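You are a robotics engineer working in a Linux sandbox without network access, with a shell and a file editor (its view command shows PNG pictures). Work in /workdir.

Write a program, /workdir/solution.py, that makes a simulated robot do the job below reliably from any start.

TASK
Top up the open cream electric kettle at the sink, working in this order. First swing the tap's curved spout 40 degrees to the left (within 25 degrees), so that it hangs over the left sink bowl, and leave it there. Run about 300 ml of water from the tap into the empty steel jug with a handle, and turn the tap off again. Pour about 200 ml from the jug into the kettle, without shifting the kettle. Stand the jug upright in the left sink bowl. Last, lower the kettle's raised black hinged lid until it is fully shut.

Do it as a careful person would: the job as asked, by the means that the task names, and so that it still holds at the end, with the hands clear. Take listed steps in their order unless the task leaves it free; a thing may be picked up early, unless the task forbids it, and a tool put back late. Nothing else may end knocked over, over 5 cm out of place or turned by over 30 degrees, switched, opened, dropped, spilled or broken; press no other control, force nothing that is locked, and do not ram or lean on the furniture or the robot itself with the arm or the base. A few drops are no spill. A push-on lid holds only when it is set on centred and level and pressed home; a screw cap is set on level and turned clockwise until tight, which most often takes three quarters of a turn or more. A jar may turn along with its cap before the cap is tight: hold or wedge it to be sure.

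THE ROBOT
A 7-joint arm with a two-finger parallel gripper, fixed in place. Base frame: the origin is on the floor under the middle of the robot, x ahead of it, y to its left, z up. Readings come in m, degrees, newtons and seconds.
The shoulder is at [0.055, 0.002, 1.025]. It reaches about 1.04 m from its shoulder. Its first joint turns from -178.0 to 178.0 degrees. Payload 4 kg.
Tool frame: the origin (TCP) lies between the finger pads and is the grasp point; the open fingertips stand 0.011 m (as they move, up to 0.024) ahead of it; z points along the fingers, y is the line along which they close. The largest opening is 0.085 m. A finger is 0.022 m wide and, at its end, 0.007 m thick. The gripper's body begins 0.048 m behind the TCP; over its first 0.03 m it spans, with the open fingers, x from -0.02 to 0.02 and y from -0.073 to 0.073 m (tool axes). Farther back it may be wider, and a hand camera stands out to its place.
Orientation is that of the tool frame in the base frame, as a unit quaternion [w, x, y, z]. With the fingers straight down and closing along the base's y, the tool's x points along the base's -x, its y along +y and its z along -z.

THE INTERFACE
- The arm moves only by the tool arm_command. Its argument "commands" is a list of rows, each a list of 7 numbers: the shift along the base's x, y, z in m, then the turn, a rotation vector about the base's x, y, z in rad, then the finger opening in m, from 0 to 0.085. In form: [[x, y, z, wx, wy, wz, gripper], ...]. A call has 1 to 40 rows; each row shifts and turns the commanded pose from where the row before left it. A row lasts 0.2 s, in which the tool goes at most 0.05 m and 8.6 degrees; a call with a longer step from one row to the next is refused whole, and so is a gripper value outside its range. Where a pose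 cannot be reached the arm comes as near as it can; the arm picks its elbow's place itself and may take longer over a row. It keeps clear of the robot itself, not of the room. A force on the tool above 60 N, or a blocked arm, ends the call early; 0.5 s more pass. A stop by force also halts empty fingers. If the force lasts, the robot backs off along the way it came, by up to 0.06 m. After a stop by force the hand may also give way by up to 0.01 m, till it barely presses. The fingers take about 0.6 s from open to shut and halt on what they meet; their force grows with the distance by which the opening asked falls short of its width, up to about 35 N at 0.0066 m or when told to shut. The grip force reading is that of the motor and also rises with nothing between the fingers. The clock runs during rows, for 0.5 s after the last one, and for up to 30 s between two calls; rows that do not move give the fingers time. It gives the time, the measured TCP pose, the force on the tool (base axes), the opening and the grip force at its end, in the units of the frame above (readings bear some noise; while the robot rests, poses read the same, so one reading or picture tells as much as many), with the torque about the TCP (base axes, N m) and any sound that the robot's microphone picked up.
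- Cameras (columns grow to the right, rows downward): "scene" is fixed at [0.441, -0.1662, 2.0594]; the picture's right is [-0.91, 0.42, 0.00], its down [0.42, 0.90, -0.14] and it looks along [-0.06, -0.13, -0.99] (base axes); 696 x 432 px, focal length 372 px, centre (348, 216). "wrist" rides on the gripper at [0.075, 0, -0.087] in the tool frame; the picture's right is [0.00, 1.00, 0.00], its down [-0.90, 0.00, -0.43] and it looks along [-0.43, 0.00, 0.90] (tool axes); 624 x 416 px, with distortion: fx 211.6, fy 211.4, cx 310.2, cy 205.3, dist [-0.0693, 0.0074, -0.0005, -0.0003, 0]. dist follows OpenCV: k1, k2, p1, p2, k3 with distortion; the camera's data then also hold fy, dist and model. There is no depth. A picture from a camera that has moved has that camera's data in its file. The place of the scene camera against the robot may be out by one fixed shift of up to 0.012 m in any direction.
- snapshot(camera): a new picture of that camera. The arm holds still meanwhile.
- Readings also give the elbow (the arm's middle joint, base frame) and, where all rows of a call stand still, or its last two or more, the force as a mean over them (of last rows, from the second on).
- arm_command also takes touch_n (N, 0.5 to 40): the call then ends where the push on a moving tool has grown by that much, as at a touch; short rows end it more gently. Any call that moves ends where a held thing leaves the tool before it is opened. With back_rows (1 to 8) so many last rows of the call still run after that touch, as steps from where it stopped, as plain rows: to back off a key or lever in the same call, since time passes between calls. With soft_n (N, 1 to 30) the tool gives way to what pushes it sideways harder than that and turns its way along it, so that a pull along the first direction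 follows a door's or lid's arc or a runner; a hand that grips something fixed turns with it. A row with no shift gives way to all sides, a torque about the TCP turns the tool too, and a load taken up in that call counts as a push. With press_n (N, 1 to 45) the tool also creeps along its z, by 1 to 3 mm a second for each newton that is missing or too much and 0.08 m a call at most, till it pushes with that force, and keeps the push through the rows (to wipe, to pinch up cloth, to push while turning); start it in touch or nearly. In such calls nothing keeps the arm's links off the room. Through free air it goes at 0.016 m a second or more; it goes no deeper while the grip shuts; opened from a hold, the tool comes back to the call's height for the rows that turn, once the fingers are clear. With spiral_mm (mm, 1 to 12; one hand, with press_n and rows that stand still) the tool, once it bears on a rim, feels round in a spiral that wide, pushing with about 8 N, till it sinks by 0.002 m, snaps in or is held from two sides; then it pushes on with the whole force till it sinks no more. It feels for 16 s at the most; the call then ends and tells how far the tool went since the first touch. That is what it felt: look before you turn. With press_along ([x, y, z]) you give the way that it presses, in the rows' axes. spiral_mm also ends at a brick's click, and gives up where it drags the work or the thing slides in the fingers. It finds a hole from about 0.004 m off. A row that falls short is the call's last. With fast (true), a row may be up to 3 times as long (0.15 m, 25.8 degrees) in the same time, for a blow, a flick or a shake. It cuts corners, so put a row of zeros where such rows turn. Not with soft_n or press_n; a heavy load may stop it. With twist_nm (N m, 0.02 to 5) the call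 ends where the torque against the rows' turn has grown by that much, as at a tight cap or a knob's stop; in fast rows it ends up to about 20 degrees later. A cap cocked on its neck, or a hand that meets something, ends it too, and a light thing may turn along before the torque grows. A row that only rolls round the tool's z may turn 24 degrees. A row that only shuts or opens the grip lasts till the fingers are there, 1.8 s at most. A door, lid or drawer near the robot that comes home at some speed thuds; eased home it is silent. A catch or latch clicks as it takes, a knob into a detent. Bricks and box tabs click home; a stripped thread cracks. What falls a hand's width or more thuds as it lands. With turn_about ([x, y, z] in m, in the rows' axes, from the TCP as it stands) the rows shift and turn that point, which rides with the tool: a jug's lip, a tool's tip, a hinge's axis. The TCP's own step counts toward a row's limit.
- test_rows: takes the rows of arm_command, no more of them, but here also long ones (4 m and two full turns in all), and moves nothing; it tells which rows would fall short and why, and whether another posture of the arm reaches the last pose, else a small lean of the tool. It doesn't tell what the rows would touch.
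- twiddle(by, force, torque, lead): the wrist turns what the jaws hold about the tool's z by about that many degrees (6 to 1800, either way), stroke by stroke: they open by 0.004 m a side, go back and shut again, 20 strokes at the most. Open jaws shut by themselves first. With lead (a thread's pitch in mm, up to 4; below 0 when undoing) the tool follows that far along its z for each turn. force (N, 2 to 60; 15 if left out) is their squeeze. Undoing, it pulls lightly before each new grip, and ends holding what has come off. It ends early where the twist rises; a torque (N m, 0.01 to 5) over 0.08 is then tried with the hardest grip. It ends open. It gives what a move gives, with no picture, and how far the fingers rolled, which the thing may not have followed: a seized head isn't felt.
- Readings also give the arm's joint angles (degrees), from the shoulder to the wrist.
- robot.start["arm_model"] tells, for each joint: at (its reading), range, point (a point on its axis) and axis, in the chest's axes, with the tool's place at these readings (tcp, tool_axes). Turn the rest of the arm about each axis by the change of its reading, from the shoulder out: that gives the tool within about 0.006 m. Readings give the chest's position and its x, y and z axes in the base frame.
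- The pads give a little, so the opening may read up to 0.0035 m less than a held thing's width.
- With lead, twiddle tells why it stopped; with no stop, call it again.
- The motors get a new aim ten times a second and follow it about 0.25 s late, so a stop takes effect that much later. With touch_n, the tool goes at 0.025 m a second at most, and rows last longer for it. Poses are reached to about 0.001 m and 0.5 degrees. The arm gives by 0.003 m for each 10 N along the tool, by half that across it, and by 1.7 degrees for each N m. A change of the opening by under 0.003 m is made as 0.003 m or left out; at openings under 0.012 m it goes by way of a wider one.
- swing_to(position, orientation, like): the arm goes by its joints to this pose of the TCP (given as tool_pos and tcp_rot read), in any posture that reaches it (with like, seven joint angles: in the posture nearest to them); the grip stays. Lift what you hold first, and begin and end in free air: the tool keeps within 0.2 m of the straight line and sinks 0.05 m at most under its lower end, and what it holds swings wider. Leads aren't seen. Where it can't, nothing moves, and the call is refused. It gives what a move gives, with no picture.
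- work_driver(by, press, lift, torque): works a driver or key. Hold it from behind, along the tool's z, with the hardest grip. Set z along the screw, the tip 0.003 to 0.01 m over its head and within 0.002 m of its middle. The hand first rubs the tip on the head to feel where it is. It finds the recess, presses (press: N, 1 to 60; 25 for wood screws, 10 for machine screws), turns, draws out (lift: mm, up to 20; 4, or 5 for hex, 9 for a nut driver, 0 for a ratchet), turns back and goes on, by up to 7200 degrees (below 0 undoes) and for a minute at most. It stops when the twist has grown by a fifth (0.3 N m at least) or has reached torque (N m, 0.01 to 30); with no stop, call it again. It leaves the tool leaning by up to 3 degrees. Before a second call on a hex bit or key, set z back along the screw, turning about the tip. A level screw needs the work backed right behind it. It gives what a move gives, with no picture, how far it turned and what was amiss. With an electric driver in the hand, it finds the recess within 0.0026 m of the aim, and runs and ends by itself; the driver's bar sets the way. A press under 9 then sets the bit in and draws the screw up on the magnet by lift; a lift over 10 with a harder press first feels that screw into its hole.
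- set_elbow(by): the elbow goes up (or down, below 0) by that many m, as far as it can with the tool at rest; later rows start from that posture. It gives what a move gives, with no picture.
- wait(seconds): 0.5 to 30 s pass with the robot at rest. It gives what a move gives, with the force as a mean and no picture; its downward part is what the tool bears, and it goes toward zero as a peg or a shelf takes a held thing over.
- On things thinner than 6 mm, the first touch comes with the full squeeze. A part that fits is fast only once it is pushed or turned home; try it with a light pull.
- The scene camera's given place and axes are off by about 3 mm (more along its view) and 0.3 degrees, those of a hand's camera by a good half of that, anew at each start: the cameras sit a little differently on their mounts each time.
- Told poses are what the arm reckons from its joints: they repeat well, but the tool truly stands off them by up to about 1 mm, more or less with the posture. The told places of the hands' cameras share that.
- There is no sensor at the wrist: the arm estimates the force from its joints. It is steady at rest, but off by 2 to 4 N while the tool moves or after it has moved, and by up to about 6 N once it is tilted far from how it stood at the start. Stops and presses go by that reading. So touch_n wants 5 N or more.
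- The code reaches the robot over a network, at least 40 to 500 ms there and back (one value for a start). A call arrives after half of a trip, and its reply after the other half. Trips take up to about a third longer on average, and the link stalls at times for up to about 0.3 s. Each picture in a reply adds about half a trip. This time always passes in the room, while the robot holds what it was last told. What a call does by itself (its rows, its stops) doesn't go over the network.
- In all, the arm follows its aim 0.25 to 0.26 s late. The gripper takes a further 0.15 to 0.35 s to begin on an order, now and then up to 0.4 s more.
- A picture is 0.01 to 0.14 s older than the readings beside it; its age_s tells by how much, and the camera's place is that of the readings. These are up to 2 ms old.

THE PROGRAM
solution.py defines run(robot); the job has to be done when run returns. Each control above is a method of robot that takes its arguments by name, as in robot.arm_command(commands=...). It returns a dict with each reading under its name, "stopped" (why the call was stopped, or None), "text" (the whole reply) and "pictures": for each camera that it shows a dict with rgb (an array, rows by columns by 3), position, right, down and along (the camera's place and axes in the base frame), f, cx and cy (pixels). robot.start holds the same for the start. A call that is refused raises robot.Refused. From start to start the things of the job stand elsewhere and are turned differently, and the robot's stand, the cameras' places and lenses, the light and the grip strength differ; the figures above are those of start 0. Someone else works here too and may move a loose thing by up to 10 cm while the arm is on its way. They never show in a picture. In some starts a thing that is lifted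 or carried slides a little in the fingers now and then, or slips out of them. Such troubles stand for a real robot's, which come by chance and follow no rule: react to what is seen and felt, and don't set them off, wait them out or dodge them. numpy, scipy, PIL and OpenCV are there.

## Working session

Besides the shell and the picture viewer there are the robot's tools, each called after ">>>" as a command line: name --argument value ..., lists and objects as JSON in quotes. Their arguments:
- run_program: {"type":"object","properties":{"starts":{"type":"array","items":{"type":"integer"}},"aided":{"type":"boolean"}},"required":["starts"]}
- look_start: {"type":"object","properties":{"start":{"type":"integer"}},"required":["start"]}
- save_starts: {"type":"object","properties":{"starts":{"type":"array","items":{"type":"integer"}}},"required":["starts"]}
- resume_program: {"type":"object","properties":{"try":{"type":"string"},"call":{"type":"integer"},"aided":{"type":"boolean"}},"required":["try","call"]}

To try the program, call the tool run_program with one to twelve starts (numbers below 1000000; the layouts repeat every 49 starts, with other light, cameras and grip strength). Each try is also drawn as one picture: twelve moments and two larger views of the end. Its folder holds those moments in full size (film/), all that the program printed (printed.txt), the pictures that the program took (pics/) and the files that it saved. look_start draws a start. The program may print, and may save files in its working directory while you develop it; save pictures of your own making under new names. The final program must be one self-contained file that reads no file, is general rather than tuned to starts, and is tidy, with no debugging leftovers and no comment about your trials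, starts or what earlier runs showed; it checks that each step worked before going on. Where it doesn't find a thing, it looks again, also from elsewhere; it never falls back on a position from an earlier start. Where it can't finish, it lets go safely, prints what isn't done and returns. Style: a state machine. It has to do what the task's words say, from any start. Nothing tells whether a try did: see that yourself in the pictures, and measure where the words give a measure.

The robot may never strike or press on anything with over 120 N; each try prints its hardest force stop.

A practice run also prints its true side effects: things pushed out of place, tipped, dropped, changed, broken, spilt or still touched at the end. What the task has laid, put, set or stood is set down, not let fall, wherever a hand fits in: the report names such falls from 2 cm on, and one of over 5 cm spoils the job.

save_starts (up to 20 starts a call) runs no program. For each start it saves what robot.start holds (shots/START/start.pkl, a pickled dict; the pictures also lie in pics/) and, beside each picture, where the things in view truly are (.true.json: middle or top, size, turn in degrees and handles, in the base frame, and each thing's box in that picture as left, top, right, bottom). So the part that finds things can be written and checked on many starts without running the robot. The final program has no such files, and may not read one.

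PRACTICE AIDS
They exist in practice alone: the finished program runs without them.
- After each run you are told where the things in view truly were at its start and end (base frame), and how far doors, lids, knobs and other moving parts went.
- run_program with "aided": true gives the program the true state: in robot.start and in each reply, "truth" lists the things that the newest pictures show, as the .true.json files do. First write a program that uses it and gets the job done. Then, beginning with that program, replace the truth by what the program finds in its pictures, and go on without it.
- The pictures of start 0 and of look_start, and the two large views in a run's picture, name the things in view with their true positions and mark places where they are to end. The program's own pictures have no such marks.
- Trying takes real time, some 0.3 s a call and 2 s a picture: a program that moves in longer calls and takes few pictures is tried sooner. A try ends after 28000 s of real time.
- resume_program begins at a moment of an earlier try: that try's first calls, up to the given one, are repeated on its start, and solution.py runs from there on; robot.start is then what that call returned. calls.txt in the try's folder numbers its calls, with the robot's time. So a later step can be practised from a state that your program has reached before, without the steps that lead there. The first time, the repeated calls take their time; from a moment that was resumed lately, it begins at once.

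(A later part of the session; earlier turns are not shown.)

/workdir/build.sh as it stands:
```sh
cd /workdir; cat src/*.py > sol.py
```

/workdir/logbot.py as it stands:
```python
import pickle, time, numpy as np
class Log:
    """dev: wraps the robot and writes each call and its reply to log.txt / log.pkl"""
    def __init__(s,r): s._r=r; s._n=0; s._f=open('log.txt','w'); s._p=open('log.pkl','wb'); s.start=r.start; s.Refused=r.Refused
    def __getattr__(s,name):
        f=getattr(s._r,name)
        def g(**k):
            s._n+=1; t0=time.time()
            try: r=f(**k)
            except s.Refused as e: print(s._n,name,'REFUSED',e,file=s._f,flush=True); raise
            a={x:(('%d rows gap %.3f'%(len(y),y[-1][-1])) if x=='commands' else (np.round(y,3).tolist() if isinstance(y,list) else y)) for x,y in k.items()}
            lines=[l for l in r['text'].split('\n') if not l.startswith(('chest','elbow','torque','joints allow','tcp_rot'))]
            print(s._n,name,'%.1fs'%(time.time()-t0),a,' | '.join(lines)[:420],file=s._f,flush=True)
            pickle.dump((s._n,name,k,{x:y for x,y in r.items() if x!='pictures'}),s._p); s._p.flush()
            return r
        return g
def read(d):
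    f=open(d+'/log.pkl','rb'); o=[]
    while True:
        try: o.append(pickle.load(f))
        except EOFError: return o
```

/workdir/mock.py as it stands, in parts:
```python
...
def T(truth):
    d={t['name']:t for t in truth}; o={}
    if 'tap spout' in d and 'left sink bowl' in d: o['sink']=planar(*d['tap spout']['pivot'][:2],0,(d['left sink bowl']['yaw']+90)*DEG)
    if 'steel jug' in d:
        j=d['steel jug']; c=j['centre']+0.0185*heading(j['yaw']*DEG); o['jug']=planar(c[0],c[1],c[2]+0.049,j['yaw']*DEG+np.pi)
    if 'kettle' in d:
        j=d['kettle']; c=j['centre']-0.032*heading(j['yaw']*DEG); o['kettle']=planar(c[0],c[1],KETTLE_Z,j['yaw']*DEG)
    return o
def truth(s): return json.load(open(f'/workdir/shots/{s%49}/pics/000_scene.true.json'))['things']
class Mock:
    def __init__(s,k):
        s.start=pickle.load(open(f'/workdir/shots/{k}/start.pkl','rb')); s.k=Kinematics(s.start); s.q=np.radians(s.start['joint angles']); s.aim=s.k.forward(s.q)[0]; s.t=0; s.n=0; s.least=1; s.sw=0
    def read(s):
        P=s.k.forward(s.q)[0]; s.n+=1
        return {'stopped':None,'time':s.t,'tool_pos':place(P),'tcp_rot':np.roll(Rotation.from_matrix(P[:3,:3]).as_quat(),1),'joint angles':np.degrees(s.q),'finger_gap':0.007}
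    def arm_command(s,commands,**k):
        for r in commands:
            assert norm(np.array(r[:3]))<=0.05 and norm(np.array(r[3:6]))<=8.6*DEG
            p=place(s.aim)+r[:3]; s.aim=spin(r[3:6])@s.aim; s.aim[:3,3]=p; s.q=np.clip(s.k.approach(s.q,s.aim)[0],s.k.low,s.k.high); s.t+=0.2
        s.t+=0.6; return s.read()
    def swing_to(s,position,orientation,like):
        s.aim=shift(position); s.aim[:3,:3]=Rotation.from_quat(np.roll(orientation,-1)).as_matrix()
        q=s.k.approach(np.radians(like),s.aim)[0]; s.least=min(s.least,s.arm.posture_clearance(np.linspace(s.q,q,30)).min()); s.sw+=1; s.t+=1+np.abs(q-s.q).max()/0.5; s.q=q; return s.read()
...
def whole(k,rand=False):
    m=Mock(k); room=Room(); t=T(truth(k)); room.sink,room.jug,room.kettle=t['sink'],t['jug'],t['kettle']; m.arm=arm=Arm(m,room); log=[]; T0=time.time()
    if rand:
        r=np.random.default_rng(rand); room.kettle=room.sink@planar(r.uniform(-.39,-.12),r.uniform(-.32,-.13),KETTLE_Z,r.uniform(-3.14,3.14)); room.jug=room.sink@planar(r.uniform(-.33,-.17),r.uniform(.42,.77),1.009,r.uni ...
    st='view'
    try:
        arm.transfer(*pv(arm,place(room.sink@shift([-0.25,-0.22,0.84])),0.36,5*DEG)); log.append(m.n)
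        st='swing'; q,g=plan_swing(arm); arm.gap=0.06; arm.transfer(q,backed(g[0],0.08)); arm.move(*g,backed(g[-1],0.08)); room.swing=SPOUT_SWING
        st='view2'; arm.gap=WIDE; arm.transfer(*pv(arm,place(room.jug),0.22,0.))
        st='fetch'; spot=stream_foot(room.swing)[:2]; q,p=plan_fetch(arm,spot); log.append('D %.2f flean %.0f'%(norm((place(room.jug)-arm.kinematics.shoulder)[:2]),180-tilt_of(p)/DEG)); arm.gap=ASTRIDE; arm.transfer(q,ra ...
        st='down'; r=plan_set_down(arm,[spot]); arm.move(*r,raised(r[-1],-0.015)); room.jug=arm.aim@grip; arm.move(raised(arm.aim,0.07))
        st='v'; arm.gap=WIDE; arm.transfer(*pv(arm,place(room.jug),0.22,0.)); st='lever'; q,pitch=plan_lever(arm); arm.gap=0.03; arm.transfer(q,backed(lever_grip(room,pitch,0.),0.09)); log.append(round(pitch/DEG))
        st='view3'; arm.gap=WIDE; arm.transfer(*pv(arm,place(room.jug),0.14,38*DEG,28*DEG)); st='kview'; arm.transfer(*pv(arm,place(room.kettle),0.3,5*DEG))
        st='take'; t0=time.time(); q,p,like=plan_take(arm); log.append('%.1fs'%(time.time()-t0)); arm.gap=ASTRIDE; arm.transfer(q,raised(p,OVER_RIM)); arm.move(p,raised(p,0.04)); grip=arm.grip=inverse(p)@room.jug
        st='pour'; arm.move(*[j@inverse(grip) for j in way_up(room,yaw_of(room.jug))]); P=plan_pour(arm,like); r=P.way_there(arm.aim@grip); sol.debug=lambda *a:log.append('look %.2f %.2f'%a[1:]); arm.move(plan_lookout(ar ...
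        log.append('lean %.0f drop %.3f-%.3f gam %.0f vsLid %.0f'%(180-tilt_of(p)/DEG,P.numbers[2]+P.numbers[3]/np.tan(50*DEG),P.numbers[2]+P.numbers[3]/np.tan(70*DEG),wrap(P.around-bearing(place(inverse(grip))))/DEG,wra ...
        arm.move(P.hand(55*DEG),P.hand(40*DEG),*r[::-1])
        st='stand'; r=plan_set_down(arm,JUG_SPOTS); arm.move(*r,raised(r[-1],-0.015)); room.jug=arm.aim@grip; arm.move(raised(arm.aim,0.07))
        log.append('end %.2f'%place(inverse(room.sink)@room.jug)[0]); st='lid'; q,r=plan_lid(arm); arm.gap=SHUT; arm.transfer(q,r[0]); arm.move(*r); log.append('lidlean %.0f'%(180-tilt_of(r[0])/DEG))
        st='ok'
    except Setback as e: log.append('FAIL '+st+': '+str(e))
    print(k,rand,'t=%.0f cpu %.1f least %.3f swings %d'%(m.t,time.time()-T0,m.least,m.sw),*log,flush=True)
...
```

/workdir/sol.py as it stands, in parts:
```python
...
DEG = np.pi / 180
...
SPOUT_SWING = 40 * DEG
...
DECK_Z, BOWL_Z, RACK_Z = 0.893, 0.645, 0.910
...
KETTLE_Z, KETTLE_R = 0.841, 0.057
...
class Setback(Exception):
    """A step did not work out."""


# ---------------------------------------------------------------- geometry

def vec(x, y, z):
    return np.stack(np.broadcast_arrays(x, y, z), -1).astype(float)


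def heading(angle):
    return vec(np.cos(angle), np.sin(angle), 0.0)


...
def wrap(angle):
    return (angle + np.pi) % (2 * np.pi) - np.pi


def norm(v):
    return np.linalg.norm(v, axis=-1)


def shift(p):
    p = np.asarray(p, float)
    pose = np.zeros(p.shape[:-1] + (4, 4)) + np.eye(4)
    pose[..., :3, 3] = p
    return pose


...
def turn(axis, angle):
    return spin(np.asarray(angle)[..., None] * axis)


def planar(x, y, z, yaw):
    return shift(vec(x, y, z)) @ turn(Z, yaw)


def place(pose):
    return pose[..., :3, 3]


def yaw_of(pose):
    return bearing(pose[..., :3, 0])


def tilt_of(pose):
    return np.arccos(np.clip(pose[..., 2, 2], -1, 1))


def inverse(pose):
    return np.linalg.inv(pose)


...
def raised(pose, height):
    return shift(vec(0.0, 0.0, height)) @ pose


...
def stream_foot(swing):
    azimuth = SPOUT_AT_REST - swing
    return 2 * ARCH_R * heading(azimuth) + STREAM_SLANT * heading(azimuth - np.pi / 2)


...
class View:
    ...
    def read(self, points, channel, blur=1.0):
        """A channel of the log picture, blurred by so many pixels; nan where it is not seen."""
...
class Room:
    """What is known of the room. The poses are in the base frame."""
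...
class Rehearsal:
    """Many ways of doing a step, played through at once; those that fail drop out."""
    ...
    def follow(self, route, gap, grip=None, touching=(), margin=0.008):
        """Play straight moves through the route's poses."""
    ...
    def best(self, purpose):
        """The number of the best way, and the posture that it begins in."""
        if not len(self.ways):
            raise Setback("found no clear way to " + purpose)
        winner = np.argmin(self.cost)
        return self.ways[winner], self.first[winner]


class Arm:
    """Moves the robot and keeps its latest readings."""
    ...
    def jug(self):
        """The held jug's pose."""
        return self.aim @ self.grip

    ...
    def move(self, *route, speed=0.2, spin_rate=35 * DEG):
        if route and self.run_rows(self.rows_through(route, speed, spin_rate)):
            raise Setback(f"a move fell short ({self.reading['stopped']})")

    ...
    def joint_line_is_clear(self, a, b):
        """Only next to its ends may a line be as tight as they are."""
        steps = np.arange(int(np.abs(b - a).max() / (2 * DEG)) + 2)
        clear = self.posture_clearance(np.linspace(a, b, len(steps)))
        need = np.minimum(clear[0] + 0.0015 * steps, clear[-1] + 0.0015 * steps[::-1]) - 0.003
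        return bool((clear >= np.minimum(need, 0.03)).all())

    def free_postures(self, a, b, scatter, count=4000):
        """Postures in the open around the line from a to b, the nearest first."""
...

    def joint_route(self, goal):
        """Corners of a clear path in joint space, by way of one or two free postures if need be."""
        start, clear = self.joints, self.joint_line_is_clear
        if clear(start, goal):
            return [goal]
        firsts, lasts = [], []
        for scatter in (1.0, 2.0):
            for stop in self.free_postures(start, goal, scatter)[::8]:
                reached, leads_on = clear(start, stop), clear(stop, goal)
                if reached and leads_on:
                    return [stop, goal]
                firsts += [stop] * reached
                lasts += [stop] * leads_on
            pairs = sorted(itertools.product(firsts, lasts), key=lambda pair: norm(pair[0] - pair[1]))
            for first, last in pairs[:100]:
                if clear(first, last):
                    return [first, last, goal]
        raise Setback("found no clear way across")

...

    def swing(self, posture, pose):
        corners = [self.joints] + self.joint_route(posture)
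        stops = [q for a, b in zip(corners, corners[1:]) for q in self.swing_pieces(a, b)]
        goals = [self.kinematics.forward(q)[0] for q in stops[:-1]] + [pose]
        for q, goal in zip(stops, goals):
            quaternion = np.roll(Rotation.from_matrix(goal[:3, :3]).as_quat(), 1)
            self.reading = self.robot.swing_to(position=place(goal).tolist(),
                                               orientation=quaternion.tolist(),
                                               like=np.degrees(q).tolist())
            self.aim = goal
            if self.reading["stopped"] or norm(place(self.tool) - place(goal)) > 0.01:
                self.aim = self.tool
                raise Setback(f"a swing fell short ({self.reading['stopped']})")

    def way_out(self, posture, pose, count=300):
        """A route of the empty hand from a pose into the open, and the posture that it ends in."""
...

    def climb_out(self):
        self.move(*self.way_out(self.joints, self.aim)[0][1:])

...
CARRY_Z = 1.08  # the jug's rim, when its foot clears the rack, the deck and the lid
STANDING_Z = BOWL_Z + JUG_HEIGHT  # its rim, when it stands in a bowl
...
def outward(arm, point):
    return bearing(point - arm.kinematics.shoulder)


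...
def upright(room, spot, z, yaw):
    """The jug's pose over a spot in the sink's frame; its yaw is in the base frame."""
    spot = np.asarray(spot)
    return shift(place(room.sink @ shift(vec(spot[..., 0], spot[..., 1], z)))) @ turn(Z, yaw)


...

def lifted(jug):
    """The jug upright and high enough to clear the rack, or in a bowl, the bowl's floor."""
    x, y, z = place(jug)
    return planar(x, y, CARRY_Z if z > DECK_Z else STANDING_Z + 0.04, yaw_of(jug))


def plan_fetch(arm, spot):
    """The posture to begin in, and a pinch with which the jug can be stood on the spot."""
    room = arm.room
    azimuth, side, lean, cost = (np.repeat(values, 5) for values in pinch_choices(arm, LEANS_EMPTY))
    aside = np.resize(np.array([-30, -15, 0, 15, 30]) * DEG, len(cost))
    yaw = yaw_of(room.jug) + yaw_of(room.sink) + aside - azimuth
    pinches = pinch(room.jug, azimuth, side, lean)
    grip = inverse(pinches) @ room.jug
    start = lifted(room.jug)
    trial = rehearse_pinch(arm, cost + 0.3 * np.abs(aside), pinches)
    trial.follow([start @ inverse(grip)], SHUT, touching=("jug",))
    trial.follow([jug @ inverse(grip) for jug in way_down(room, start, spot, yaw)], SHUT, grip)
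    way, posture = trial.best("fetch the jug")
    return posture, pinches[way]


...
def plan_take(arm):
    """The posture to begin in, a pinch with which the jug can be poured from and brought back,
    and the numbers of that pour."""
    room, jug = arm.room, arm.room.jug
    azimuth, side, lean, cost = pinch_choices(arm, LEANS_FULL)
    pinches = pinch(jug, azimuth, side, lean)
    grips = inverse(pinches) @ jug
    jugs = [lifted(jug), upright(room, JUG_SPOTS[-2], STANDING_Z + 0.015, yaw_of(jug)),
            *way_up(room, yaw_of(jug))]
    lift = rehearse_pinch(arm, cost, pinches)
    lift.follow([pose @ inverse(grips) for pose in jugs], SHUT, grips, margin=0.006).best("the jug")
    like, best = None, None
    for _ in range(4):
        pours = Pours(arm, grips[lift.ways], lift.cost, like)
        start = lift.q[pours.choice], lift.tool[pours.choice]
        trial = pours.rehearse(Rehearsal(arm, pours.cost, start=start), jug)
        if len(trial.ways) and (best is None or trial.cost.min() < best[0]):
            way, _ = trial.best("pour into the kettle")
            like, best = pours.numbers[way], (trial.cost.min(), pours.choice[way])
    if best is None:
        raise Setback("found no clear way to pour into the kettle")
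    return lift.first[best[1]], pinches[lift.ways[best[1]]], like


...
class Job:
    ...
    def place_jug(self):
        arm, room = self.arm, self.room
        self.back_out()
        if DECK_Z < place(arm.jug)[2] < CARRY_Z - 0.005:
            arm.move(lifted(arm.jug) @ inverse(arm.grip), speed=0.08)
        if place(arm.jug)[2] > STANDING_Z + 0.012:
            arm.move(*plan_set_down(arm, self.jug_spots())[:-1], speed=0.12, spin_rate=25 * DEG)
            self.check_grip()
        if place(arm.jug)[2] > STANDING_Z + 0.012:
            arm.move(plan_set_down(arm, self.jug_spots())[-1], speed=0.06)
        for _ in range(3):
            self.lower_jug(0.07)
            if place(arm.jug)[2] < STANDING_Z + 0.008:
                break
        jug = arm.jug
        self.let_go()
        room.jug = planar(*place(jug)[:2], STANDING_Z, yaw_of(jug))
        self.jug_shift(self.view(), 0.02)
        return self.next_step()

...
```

```bash
cd /workdir && python3 - <<'E'
import re
p='src/a_head.py'; s=open(p).read()
s=s.replace('''    """A step did not work out."""

''','''    """A step did not work out."""


class NoWay(Setback):
    """A move was not begun, because no clear way was found for it."""

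    def __init__(self, goal):
        super().__init__("found no clear way to " + goal)

''',1)
open(p,'w').write(s)
p='src/c_plan.py'; s=open(p).read()
s=s.replace('''raise Setback("found no clear way to " + purpose)''','''raise NoWay(purpose)''')
s=s.replace('''    def joint_route(self, goal):
        """Corners of a clear path in joint space, by way of one or two free postures if need be."""
        start, clear = self.joints, self.joint_line_is_clear
        if clear(start, goal):
            return [goal]
        firsts, lasts = [], []
        for scatter in (1.0, 2.0):
            for stop in self.free_postures(start, goal, scatter)[::8]:
''','''    def joint_route(self, goal, detour):
        """Corners of a clear path in joint space, by way of one or two free postures if need be.

        A detour passes over that share of the free postures that lie nearest to the straight line.
        """
        start, clear = self.joints, self.joint_line_is_clear
        if not detour and clear(start, goal):
            return [goal]
        firsts, lasts = [], []
        for scatter in (1.0, 2.0):
            stops = self.free_postures(start, goal, scatter)
            for stop in stops[int(detour * len(stops))::8]:
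''')
s=s.replace('''raise Setback("found no clear way across")''','''raise NoWay("get across")''')
s=s.replace('''    def swing(self, posture, pose):
        corners = [self.joints] + self.joint_route(posture)''','''    def swing(self, posture, pose, detour):
        corners = [self.joints] + self.joint_route(posture, detour)''')
old=s[s.index('    def climb_out(self):'):]
new='''    def cross(self, posture, pose, detour):
        """Climb out into the open, swing across and go in again; each as far as it is needed."""
        if detour or not self.joint_line_is_clear(self.joints, posture):
            self.move(*self.way_out(self.joints, self.aim)[0][1:])
        route = [pose]
        if detour or not self.joint_line_is_clear(self.joints, posture):
            route, posture = self.way_out(posture, pose)
        self.swing(posture, route.pop(), detour)
        Rehearsal(self, np.zeros(1)).follow(route[::-1], self.gap, margin=0.004).best("go in")
        self.move(*route[::-1])

    def transfer(self, posture, pose):
        """Take the empty hand to a pose in the given posture."""
        for detour in (0.0, 0.0, 0.2):
            with contextlib.suppress(NoWay, self.robot.Refused):
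                return self.cross(posture, pose, detour)
        return self.cross(posture, pose, 0.5)


'''
s=s.replace(old,new)
open(p,'w').write(s)
p='src/d_ways.py'; s=open(p).read()
s=s.replace('''raise Setback("found no clear way to pour into the kettle")''','''raise NoWay("pour into the kettle")''')
open(p,'w').write(s)
p='logbot.py'; s=open(p).read()
s=s.replace("print(s._n,name,'REFUSED',e,file","print(s._n,name,'REFUSED',e,k if name=='swing_to' else '',file")
open(p,'w').write(s)
p='mock.py'; s=open(p).read()
s=s.replace("class Mock:\n","class Mock:\n    class Refused(Exception): pass\n")
open(p,'w').write(s)
E
sh build.sh; grep -n climb_out sol.py; tail -c 300 src/c_plan.py | cat -A | tail -4; export OMP_NUM_THREADS=1 OPENBLAS_NUM_THREADS=1; python3 mock.py "[(16,116),9]"; sed -n 63,72p runs/023_start206/log.txt | cut -c1-400
```

```text
                return self.cross(posture, pose, detour)$
        return self.cross(posture, pose, 0.5)$
$
$
16 116 t=16 cpu 4.0 least 0.030 swings 5 2 FAIL fetch: found no clear way to fetch the jug
9 False t=94 cpu 24.6 least 0.025 swings 15 2 D 0.67 flean 15 25 6.3s look 0.00 0.07 lean 17 drop 0.104-0.076 gam -172 vsLid 32 [-108.   39.  -32.  110.   -7.  -35.  -68.] end -0.24 lidlean 1
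63 arm_command 4.8s {'commands': '7 rows gap 0.030'} time: 169.2 | tool_pos: [0.4127, -0.6302, 1.0523] | force: [-0.9, 1.6, -0.1] | finger_gap: 0.0299 | gripper_force: 0.1 | joint angles: [-84.0, 46.6, -1.1, 73.0, -79.2, 64.8, 75.4]
64 arm_command 4.0s {'commands': '3 rows gap 0.085'} time: 171.3 | tool_pos: [0.4129, -0.6302, 1.052] | force: [-0.8, 1.6, -0.1] | mean force: [-0.86, 1.57, -0.13] | finger_gap: 0.0853 | gripper_force: 0.1 | joint angles: [-84.0, 46.7, -1.1, 72.9, -79.1, 64.9, 75.3]
65 swing_to 8.3s {'position': [0.452, -0.548, 0.979], 'orientation': [-0.103, 0.859, -0.368, 0.342], 'like': [-55.38, 42.109, 28.09, 75.985, -66.047, 65.569, 58.263]} time: 176.2 | tool_pos: [0.4521, -0.5479, 0.9798] | force: [0.6, 2.1, -1.0] | finger_gap: 0.0853 | gripper_force: 0.0 | joint angles: [-55.3, 42.1, 28.3, 76.0, -66.3, 65.6, 58.4]
66 swing_to 4.8s {'position': [0.441, -0.497, 1.017], 'orientation': [0.022, 0.889, -0.404, 0.214], 'like': [-26.759, 37.519, 57.279, 79.071, -52.993, 66.238, 41.226]} time: 178.3 | tool_pos: [0.4403, -0.4973, 1.0169] | force: [2.0, 1.2, -1.6] | finger_gap: 0.0853 | gripper_force: 0.1 | joint angles: [-28.2, 36.4, 54.1, 79.2, -51.1, 64.6, 40.5]
67 swing_to 6.9s {'position': [0.336, -0.396, 1.235], 'orientation': [0.225, 0.758, -0.562, 0.241], 'like': [30.481, 28.338, 115.659, 85.242, -26.887, 67.575, 7.152]} time: 181.9 | tool_pos: [0.3357, -0.3959, 1.2353] | force: [-0.6, 1.1, -0.5] | finger_gap: 0.0853 | gripper_force: 0.1 | joint angles: [31.1, 27.5, 114.9, 85.0, -25.3, 67.2, 5.9]
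68 swing_to 3.9s {'position': [0.557, -0.292, 1.063], 'orientation': [0.135, 0.854, -0.421, 0.273], 'like': [29.616, 34.87, 83.161, 95.994, -39.683, 45.913, 7.888]} time: 184.2 | tool_pos: [0.5564, -0.2915, 1.0621] | force: [2.5, 0.7, -0.6] | finger_gap: 0.0853 | gripper_force: 0.2 | joint angles: [29.4, 34.5, 82.5, 96.1, -39.1, 45.5, 7.4]
69 swing_to 6.6s {'position': [0.481, -0.297, 1.005], 'orientation': [0.031, 0.906, -0.397, 0.143], 'like': [-6.072, 21.424, 40.803, 95.123, -20.029, 52.768, 5.476]} time: 187.4 | tool_pos: [0.481, -0.2974, 1.0042] | force: [0.6, 0.5, 0.1] | finger_gap: 0.0853 | gripper_force: 0.1 | joint angles: [-7.0, 21.2, 39.5, 95.2, -19.4, 52.3, 4.8]
70 swing_to 5.8s {'position': [0.413, -0.296, 1.078], 'orientation': [0.049, 0.936, -0.318, 0.144], 'like': [-41.544, 8.348, -0.893, 94.146, -0.958, 60.037, 3.552]} time: 190.0 | tool_pos: [0.4128, -0.2958, 1.0779] | force: [1.6, 1.4, -0.3] | finger_gap: 0.0853 | gripper_force: 0.1 | joint angles: [-41.6, 8.3, -0.9, 94.3, -1.0, 59.9, 3.5]
71 arm_command 3.6s {'commands': '11 rows gap 0.085'} time: 192.9 | tool_pos: [0.5446, -0.3736, 0.8145] | force: [-0.8, 1.5, -1.3] | finger_gap: 0.0853 | gripper_force: 0.0 | joint angles: [-37.5, 44.0, 0.5, 89.8, -1.0, 28.8, 1.1]
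72 snapshot 1.4s {'camera': 'wrist'} taken
```

```bash
cd /workdir && export OMP_NUM_THREADS=1 OPENBLAS_NUM_THREADS=1; cp sol.py sol_run.py; cat > t12.py <<'E'
from mock import *
def f(k,rand=0,move=None):
    m=Mock(k); room=Room(); t=T(truth(k)); room.sink,room.jug,room.kettle=t['sink'],t['jug'],t['kettle']; m.arm=arm=Arm(m,room); room.swing=SPOUT_SWING
    if rand:
        r=np.random.default_rng(rand); room.kettle=room.sink@planar(r.uniform(-.39,-.12),r.uniform(-.32,-.13),KETTLE_Z,r.uniform(-3.14,3.14)); room.jug=room.sink@planar(r.uniform(-.33,-.17),r.uniform(.42,.77),1.009,r.uniform(-3.14,3.14))
    D=norm((place(room.jug)-arm.kinematics.shoulder)[:2]); S=place(inverse(room.sink)@room.jug)
    try:
        q,p=plan_fetch(arm,stream_foot(room.swing)[:2]); o='lean %.0f'%(180-tilt_of(p)/DEG)
    except Setback as e: o='FAIL'
    return D,k,S[:2].round(2),round(wrap(yaw_of(room.jug)-outward(arm,place(room.jug)))/DEG),o
if __name__=='__main__':
    print(f(16,116))
    for x in sorted([f(k) for k in range(49)],key=lambda x:-x[0])[:22]: print('%.3f'%x[0],*x[1:])
E
python3 t12.py
```

```text
(np.float64(0.7298676751426199), 16, array([-0.18,  0.6 ]), -4, 'FAIL')
0.830 15 [-0.25  0.76] 160 lean 30
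0.825 18 [-0.22  0.75] -150 lean 30
0.814 35 [-0.28  0.73] -172 lean 30
0.787 3 [-0.28  0.73] 124 lean 22
0.781 10 [-0.27  0.67] -158 lean 22
0.778 47 [-0.24  0.58] 138 lean 22
0.778 48 [-0.29  0.68] -92 lean 22
0.771 11 [-0.2   0.63] 45 lean 22
0.770 16 [-0.28  0.75] -104 lean 22
0.760 14 [-0.29  0.66] -83 lean 18
0.754 40 [-0.23  0.75] -17 lean 18
0.748 23 [-0.26  0.71] -58 lean 18
0.741 45 [-0.24  0.52] -166 lean 15
0.739 38 [-0.29  0.65] -19 lean 18
0.737 13 [-0.33  0.71] 35 lean 15
0.737 44 [-0.27  0.61] -113 lean 15
0.736 39 [-0.28  0.62] 0 lean 15
0.732 43 [-0.25  0.67] -138 lean 15
0.727 32 [-0.27  0.64] -39 lean 15
0.721 42 [-0.27  0.64] -147 lean 15
0.720 8 [-0.27  0.63] 143 lean 18
0.708 17 [-0.27  0.67] 79 lean 15
```

```bash
cd /workdir && export OMP_NUM_THREADS=1 OPENBLAS_NUM_THREADS=1; cat > t13.py <<'E'
from mock import *
def f(seed):
    r=np.random.default_rng(seed); k=int(r.integers(49))
    m=Mock(k); room=Room(); t=T(truth(k)); room.sink,room.jug,room.kettle=t['sink'],t['jug'],t['kettle']; m.arm=arm=Arm(m,room); room.swing=SPOUT_SWING
    while 1:
        J=shift(r.uniform(0.04,0.1)*heading(r.uniform(0,7)))@room.jug@turn(Z,r.uniform(-.5,.5)); S=place(inverse(room.sink)@J)
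        if -0.35<S[0]<-0.15 and 0.42<S[1]<0.84: break
    room.jug=J
    D=norm((place(room.jug)-arm.kinematics.shoulder)[:2])
    try:
        q,p=plan_fetch(arm,stream_foot(room.swing)[:2]); o='lean %.0f'%(180-tilt_of(p)/DEG)
    except Setback as e: o='FAIL'
    return D,k,seed,S[:2].round(2),round(wrap(yaw_of(room.jug)-yaw_of(room.sink))/DEG),o
if __name__=='__main__':
    R=[f(s) for s in eval(sys.argv[1])]
    print(collections.Counter(x[-1] for x in R))
    for x in sorted(R,key=lambda x:-x[0]):
        if x[-1] in('FAIL','lean 44','lean 36'): print('%.3f'%x[0],*x[1:])
E
(python3 t13.py "range(0,60)" > v/a.txt &) ; python3 t13.py "range(60,120)"; sleep 5; cat v/a.txt
```

```text
Counter({'lean 15': 41, 'lean 18': 10, 'FAIL': 4, 'lean 22': 2, 'lean 36': 1, 'lean 44': 1, 'lean 30': 1})
0.871 15 101 [-0.19  0.76] -146 lean 44
0.850 11 116 [-0.17  0.72] 106 FAIL
0.833 35 82 [-0.34  0.8 ] -93 lean 36
0.788 32 84 [-0.18  0.62] 21 FAIL
0.755 23 68 [-0.19  0.64] -7 FAIL
0.744 9 112 [-0.16  0.65] -11 FAIL
Counter({'lean 15': 32, 'lean 22': 7, 'lean 26': 6, 'lean 18': 5, 'lean 44': 4, 'lean 30': 4, 'FAIL': 1, 'lean 36': 1})
0.894 15 54 [-0.23  0.83] -147 lean 44
0.889 18 36 [-0.18  0.79] -109 lean 44
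0.878 35 4 [-0.26  0.8 ] -145 lean 44
0.865 35 8 [-0.28  0.79] -122 lean 44
0.849 3 57 [-0.22  0.76] 164 lean 36
0.811 43 13 [-0.16  0.69] -111 FAIL
```

View /workdir/shots/11/pics/000_scene.png

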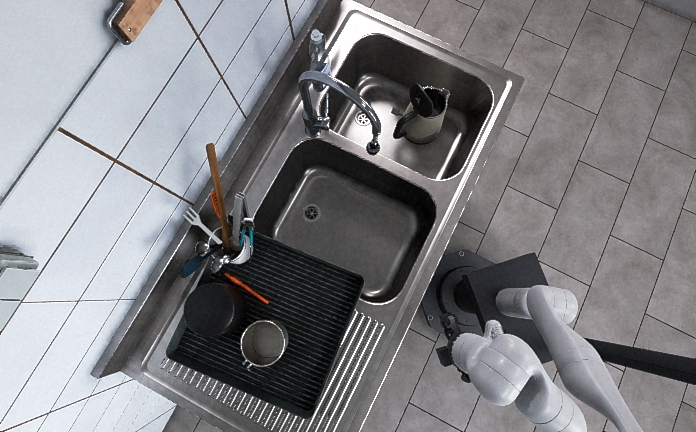

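```bash
cd /workdir && export OMP_NUM_THREADS=1 OPENBLAS_NUM_THREADS=1; python3 - <<'E'
p='src/d_ways.py'; s=open(p).read()
old=s[s.index('def lifted(jug):'):s.index('def plan_fetch')]
new='''def lifted(room, jug):
    """The jug upright, just off a bowl's floor, or else over the rack and away from the things on it."""
    x, y, z = place(inverse(room.sink) @ jug)
    if z < DECK_Z:
        return upright(room, [x, y], STANDING_Z + 0.04, yaw_of(jug))
    return upright(room, [min(x, -0.25), y], CARRY_Z, yaw_of(jug))


'''
s=s.replace(old,new).replace('lifted(room.jug)','lifted(room, room.jug)').replace('[lifted(jug),','[lifted(room, jug),')
open(p,'w').write(s)
p='src/e_job.py'; s=open(p).read()
s=s.replace('lifted(arm.jug)','lifted(room, arm.jug)')
open(p,'w').write(s)
p='mock.py'; s=open(p).read()
s=s.replace("arm.move(p,raised(p,0.075)); grip=arm.grip=inverse(p)@room.jug","grip=inverse(p)@room.jug; arm.move(p,lifted(room,room.jug)@inverse(grip)); arm.grip=grip")
open(p,'w').write(s)
E
sh build.sh; grep -n 'lifted(' sol.py; python3 t13.py "[101,116,82,84,68,112,54,36,4,8,57,13]"; python3 mock.py "[(16,116)]"; cp sol.py sol_run.py
```

```text
1134:def lifted(room, jug):
1150:    start = lifted(room, room.jug)
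1257:    jugs = [lifted(room, jug), upright(room, JUG_SPOTS[-2], STANDING_Z + 0.015, yaw_of(jug)),
1670:            arm.move(lifted(room, arm.jug) @ inverse(arm.grip), speed=0.08)
Counter({'lean 36': 4, 'lean 44': 4, 'lean 26': 2, 'lean 18': 1, 'lean 15': 1})
0.894 15 54 [-0.23  0.83] -147 lean 44
0.889 18 36 [-0.18  0.79] -109 lean 44
0.878 35 4 [-0.26  0.8 ] -145 lean 44
0.871 15 101 [-0.19  0.76] -146 lean 36
0.865 35 8 [-0.28  0.79] -122 lean 44
0.850 11 116 [-0.17  0.72] 106 lean 36
0.849 3 57 [-0.22  0.76] 164 lean 36
0.833 35 82 [-0.34  0.8 ] -93 lean 36
16 116 t=97 cpu 26.7 least 0.025 swings 16 2 D 0.73 flean 15 25 7.9s look 0.00 0.06 lean 17 drop 0.073-0.039 gam 170 vsLid -34 [  -8.   74.   84.  128.   11.  -20. -162.] end -0.24 lidlean 9
```

>>> run_program --starts '[211,214,231,207,208,209]' --aided true

```text
start 211: the program ran to its end; ended at 323 s after 117 calls; force stops 0; side effects: none; picture: runs/024_start211/film.png
truly, at the start (base frame, m): tap spout middle [0.46, -0.584, 1.193], turned to 0.0 degrees (shut 0.0, open 75.0); steel jug middle [0.865, 0.063, 0.96], turned -16.0 degrees; kettle middle [0.228, -0.593, 0.743], turned -68.0 degrees; left sink bowl top [0.474, -0.311, 0.645], turned -135.0 degrees; kettle lid middle [0.237, -0.613, 0.901], turned to 81.8 degrees (shut 0.0, open 82.0)
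truly, at the end (base frame, m): tap spout middle [0.521, -0.563, 1.193], turned to -40.4 degrees (shut 0.0, open 75.0); steel jug middle [0.475, -0.326, 0.695], turned -21.0 degrees; kettle middle [0.228, -0.593, 0.743], turned -68.0 degrees; left sink bowl top [0.474, -0.311, 0.645], turned -135.0 degrees; kettle lid middle [0.218, -0.567, 0.844], turned to -0.0 degrees (shut 0.0, open 82.0); tap lever middle [0.476, -0.641, 0.967], turned to -0.0 degrees (shut 0.0, open 50.0); spray head middle [0.528, -0.434, 1.056], turned to 10.0 degrees (shut 0.0, open 30.0); washing-up liquid bottle middle [0.5, -0.754, 1.01], turned -129.0 degrees; kettle switch middle [0.148, -0.652, 0.667], turned to 0.0 degrees (shut 0.0, open 14.0); bottle cap middle [0.5, -0.754, 1.13], turned -129.0 degrees
truly, parts that move: tap spout turns from 0 (shut) to 75 (open) degrees: 0 at the start, -40.4 to 0 on the way, -40.4 at the end; kettle lid turns from 0 (shut) to 82 (open) degrees: 81.8 at the start, -0 to 81.8 on the way, -0 at the end; spray head turns from 0 (shut) to 30 (open) degrees: 10 at the start, 10 to 10 on the way, 10 at the end; tap lever turns from 0 (shut) to 50 (open) degrees: 0 at the start, 0 to 0.1 on the way, -0 at the end; teal tongs arm turns from -3 (shut) to 4 (open) degrees: -3 at the start, -3 to -3 on the way, -3 at the end; tongs arm turns from 0 (shut) to 20 (open) degrees: -0 at the start, -0 to -0 on the way, -0 at the end; kettle switch turns from 0 (shut) to 14 (open) degrees: 0 at the start, 0 to 0 on the way, 0 at the end
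Ran about 297 ml and poured about 199 ml.
The job is done.

start 214: the program ran to its end; ended at 338 s after 134 calls; force stops 0; side effects: none; picture: runs/024_start214/film.png
truly, at the start (base frame, m): tap spout middle [0.46, -0.584, 1.193], turned to 0.0 degrees (shut 0.0, open 75.0); steel jug middle [0.874, 0.018, 0.96], turned 32.0 degrees; kettle middle [0.257, -0.654, 0.743], turned 132.0 degrees; left sink bowl top [0.474, -0.311, 0.645], turned -135.0 degrees; kettle lid middle [0.242, -0.638, 0.901], turned to 81.8 degrees (shut 0.0, open 82.0)
truly, at the end (base frame, m): tap spout middle [0.521, -0.563, 1.193], turned to -39.9 degrees (shut 0.0, open 75.0); steel jug middle [0.475, -0.325, 0.695], turned -6.0 degrees; kettle middle [0.257, -0.654, 0.743], turned 132.0 degrees; left sink bowl top [0.474, -0.311, 0.645], turned -135.0 degrees; kettle lid middle [0.276, -0.675, 0.844], turned to -0.0 degrees (shut 0.0, open 82.0); tap lever middle [0.476, -0.641, 0.967], turned to -0.0 degrees (shut 0.0, open 50.0); washing-up liquid bottle middle [0.495, -0.759, 1.01], turned -129.0 degrees; bottle cap middle [0.495, -0.759, 1.13], turned -129.0 degrees; spray head middle [0.526, -0.433, 1.056], turned to 10.0 degrees (shut 0.0, open 30.0); kettle switch middle [0.313, -0.571, 0.667], turned to 0.0 degrees (shut 0.0, open 14.0)
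truly, parts that move: tap spout turns from 0 (shut) to 75 (open) degrees: 0 at the start, -39.9 to 0 on the way, -39.9 at the end; kettle lid turns from 0 (shut) to 82 (open) degrees: 81.8 at the start, -0 to 81.8 on the way, -0 at the end; spray head turns from 0 (shut) to 30 (open) degrees: 10 at the start, 10 to 10 on the way, 10 at the end; tap lever turns from 0 (shut) to 50 (open) degrees: 0 at the start, 0 to 0 on the way, -0 at the end; teal tongs arm turns from -3 (shut) to 4 (open) degrees: -3 at the start, -3 to -3 on the way, -3 at the end; tongs arm turns from 0 (shut) to 20 (open) degrees: -0 at the start, -0 to -0 on the way, -0 at the end; kettle switch turns from 0 (shut) to 14 (open) degrees: 0 at the start, 0 to 0 on the way, 0 at the end
Trying to pick up the jug: the jug is not where it was.
Ran about 295 ml and poured about 198 ml.
The job is done.

start 231: the program ran to its end; ended at 310 s after 113 calls; force stops 0; side effects: none; picture: runs/024_start231/film.png
truly, at the start (base frame, m): tap spout middle [0.495, -0.549, 1.193], turned to 0.0 degrees (shut 0.0, open 75.0); steel jug middle [0.856, 0.087, 0.96], turned 14.0 degrees; kettle middle [0.149, -0.628, 0.743], turned 68.0 degrees; left sink bowl top [0.509, -0.276, 0.645], turned -135.0 degrees; kettle lid middle [0.157, -0.607, 0.901], turned to 81.9 degrees (shut 0.0, open 82.0)
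truly, at the end (base frame, m): tap spout middle [0.555, -0.528, 1.193], turned to -39.5 degrees (shut 0.0, open 75.0); steel jug middle [0.509, -0.295, 0.695], turned -4.0 degrees; kettle middle [0.149, -0.628, 0.743], turned 68.0 degrees; left sink bowl top [0.509, -0.276, 0.645], turned -135.0 degrees; kettle lid middle [0.138, -0.654, 0.844], turned to -0.0 degrees (shut 0.0, open 82.0); kettle switch middle [0.248, -0.642, 0.667], turned to 0.0 degrees (shut 0.0, open 14.0); tap lever middle [0.511, -0.606, 0.967], turned to -0.0 degrees (shut 0.0, open 50.0); washing-up liquid bottle middle [0.528, -0.727, 1.01], turned -129.0 degrees; bottle cap middle [0.528, -0.727, 1.13], turned -129.0 degrees
truly, parts that move: tap spout turns from 0 (shut) to 75 (open) degrees: 0 at the start, -39.5 to 0 on the way, -39.5 at the end; kettle lid turns from 0 (shut) to 82 (open) degrees: 81.9 at the start, -0 to 81.9 on the way, -0 at the end; spray head turns from 0 (shut) to 30 (open) degrees: 10 at the start, 10 to 10 on the way, 10 at the end; tap lever turns from 0 (shut) to 50 (open) degrees: 0 at the start, 0 to 0 on the way, -0 at the end; teal tongs arm turns from -3 (shut) to 4 (open) degrees: -3 at the start, -3 to -3 on the way, -3 at the end; tongs arm turns from 0 (shut) to 20 (open) degrees: -0 at the start, -0 to -0 on the way, -0 at the end; kettle switch turns from 0 (shut) to 14 (open) degrees: 0 at the start, 0 to 0 on the way, 0 at the end
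Ran about 293 ml and poured about 198 ml.
The job is done.

start 207: the program ran to its end; ended at 107 s after 57 calls; force stops 0; side effects: none; picture: runs/024_start207/film.png
truly, at the start (base frame, m): tap spout middle [0.46, -0.655, 1.193], turned to 0.0 degrees (shut 0.0, open 75.0); steel jug middle [0.839, -0.127, 0.96], turned -145.0 degrees; kettle middle [0.132, -0.718, 0.743], turned 15.0 degrees; left sink bowl top [0.474, -0.382, 0.645], turned -135.0 degrees; kettle lid middle [0.152, -0.712, 0.901], turned to 81.8 degrees (shut 0.0, open 82.0)
truly, at the end (base frame, m): tap spout middle [0.52, -0.634, 1.193], turned to -39.7 degrees (shut 0.0, open 75.0); steel jug middle [0.839, -0.127, 0.96], turned -145.0 degrees; kettle middle [0.132, -0.718, 0.743], turned 15.0 degrees; left sink bowl top [0.474, -0.382, 0.645], turned -135.0 degrees; kettle lid middle [0.152, -0.712, 0.901], turned to 81.8 degrees (shut 0.0, open 82.0); drain tray middle [0.807, -0.201, 0.923], turned -130.0 degrees; enamel pot middle [0.936, -0.264, 0.966], turned -134.0 degrees; pastry brush middle [0.847, -0.296, 0.924], turned -52.0 degrees; serving spoon middle [0.856, -0.386, 1.012], turned -119.0 degrees; teal tongs arm middle [0.775, -0.405, 1.048], turned to -3.0 degrees (shut -3.0, open 4.0); teal tongs middle [0.796, -0.409, 1.043], turned 158.0 degrees; melon baller middle [0.837, -0.391, 0.987], turned -111.0 degrees; silicone spatula middle [0.887, -0.408, 1.035], turned -122.0 degrees; tongs arm middle [0.802, -0.442, 1.064], turned to -0.0 degrees (shut 0.0, open 20.0); table spoon middle [0.882, -0.428, 1.005], turned -113.0 degrees; nylon ladle middle [0.818, -0.437, 0.992], turned -55.0 degrees
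truly, parts that move: tap spout turns from 0 (shut) to 75 (open) degrees: 0 at the start, -39.7 to 0 on the way, -39.7 at the end; kettle lid turns from 0 (shut) to 82 (open) degrees: 81.8 at the start, 81.8 to 81.8 on the way, 81.8 at the end; spray head turns from 0 (shut) to 30 (open) degrees: 10 at the start, 10 to 10 on the way, 10 at the end; teal tongs arm turns from -3 (shut) to 4 (open) degrees: -3 at the start, -3 to -3 on the way, -3 at the end; tongs arm turns from 0 (shut) to 20 (open) degrees: -0 at the start, -0 to -0 on the way, -0 at the end; tap lever turns from 0 (shut) to 50 (open) degrees: 0 at the start, 0 to 0 on the way, 0 at the end
Trying to pick up the jug: found no clear way to the open.
Trying to pick up the jug: found no clear way to the open.
Trying to pick up the jug: found no clear way to the open.
Trying to pick up the jug: found no clear way to the open.
Trying to pick up the jug: found no clear way to the open.
Trying to pick up the jug: found no clear way to the open.
Trying to pick up the jug: found no clear way to the open.
Ran about 0 ml and poured about 0 ml.
Not done: run the water into the jug; pour into the kettle; stand the jug in the left bowl; shut the lid.

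start 208: the program ran to its end; ended at 358 s after 113 calls; force stops 0; side effects: none; picture: runs/024_start208/film.png
truly, at the start (base frame, m): tap spout middle [0.425, -0.549, 1.193], turned to 0.0 degrees (shut 0.0, open 75.0); steel jug middle [0.683, 0.0, 0.96], turned 61.0 degrees; kettle middle [0.137, -0.518, 0.743], turned -128.0 degrees; left sink bowl top [0.438, -0.276, 0.645], turned -135.0 degrees; kettle lid middle [0.124, -0.535, 0.901], turned to 81.8 degrees (shut 0.0, open 82.0)
truly, at the end (base frame, m): tap spout middle [0.486, -0.528, 1.193], turned to -40.4 degrees (shut 0.0, open 75.0); steel jug middle [0.445, -0.293, 0.695], turned 10.0 degrees; kettle middle [0.137, -0.518, 0.743], turned -128.0 degrees; left sink bowl top [0.438, -0.276, 0.645], turned -135.0 degrees; kettle lid middle [0.155, -0.496, 0.844], turned to -0.0 degrees (shut 0.0, open 82.0); tap lever middle [0.44, -0.606, 0.967], turned to -0.0 degrees (shut 0.0, open 50.0); spray head middle [0.492, -0.398, 1.056], turned to 10.0 degrees (shut 0.0, open 30.0); kettle switch middle [0.046, -0.477, 0.667], turned to 0.0 degrees (shut 0.0, open 14.0); washing-up liquid bottle middle [0.464, -0.72, 1.01], turned -129.0 degrees; bottle cap middle [0.464, -0.72, 1.13], turned -129.0 degrees
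truly, parts that move: tap spout turns from 0 (shut) to 75 (open) degrees: 0 at the start, -40.4 to 0 on the way, -40.4 at the end; kettle lid turns from 0 (shut) to 82 (open) degrees: 81.8 at the start, -0 to 81.8 on the way, -0 at the end; spray head turns from 0 (shut) to 30 (open) degrees: 10 at the start, 10 to 10 on the way, 10 at the end; tap lever turns from 0 (shut) to 50 (open) degrees: 0 at the start, 0 to 0.2 on the way, -0 at the end; teal tongs arm turns from -3 (shut) to 4 (open) degrees: -3 at the start, -3 to -3 on the way, -3 at the end; tongs arm turns from 0 (shut) to 20 (open) degrees: -0 at the start, -0 to -0 on the way, -0 at the end; kettle switch turns from 0 (shut) to 14 (open) degrees: 0 at the start, 0 to 0 on the way, 0 at the end
Ran about 292 ml and poured about 203 ml.
The job is done.

start 209: the program ran to its end; ended at 370 s after 135 calls; force stops 0; side effects: none; picture: runs/024_start209/film.png
truly, at the start (base frame, m): tap spout middle [0.46, -0.584, 1.193], turned to 0.0 degrees (shut 0.0, open 75.0); steel jug middle [0.803, 0.085, 0.96], turned -139.0 degrees; kettle middle [0.178, -0.658, 0.743], turned 59.0 degrees; left sink bowl top [0.474, -0.311, 0.645], turned -135.0 degrees; kettle lid middle [0.189, -0.639, 0.901], turned to 81.8 degrees (shut 0.0, open 82.0)
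truly, at the end (base frame, m): tap spout middle [0.521, -0.563, 1.193], turned to -40.3 degrees (shut 0.0, open 75.0); steel jug middle [0.511, -0.335, 0.695], turned 174.0 degrees; kettle middle [0.178, -0.658, 0.743], turned 59.0 degrees; left sink bowl top [0.474, -0.311, 0.645], turned -135.0 degrees; kettle lid middle [0.163, -0.682, 0.844], turned to -0.0 degrees (shut 0.0, open 82.0); tap lever middle [0.476, -0.641, 0.967], turned to -0.0 degrees (shut 0.0, open 50.0); washing-up liquid bottle middle [0.489, -0.765, 1.01], turned -129.0 degrees; bottle cap middle [0.489, -0.765, 1.13], turned -129.0 degrees; kettle switch middle [0.273, -0.687, 0.667], turned to 0.0 degrees (shut 0.0, open 14.0); spray head middle [0.527, -0.434, 1.056], turned to 10.0 degrees (shut 0.0, open 30.0)
truly, parts that move: tap spout turns from 0 (shut) to 75 (open) degrees: 0 at the start, -40.4 to 0 on the way, -40.3 at the end; kettle lid turns from 0 (shut) to 82 (open) degrees: 81.8 at the start, -0 to 81.8 on the way, -0 at the end; spray head turns from 0 (shut) to 30 (open) degrees: 10 at the start, 10 to 10 on the way, 10 at the end; tap lever turns from 0 (shut) to 50 (open) degrees: 0 at the start, 0 to 0 on the way, -0 at the end; teal tongs arm turns from -3 (shut) to 4 (open) degrees: -3 at the start, -3 to -3 on the way, -3 at the end; tongs arm turns from 0 (shut) to 20 (open) degrees: -0 at the start, -0 to -0 on the way, -0 at the end; kettle switch turns from 0 (shut) to 14 (open) degrees: 0 at the start, 0 to 0 on the way, 0 at the end
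Trying to carry the jug to the kettle: the jug does not show in the fingers.
Ran about 291 ml and poured about 198 ml.
The job is done.
```

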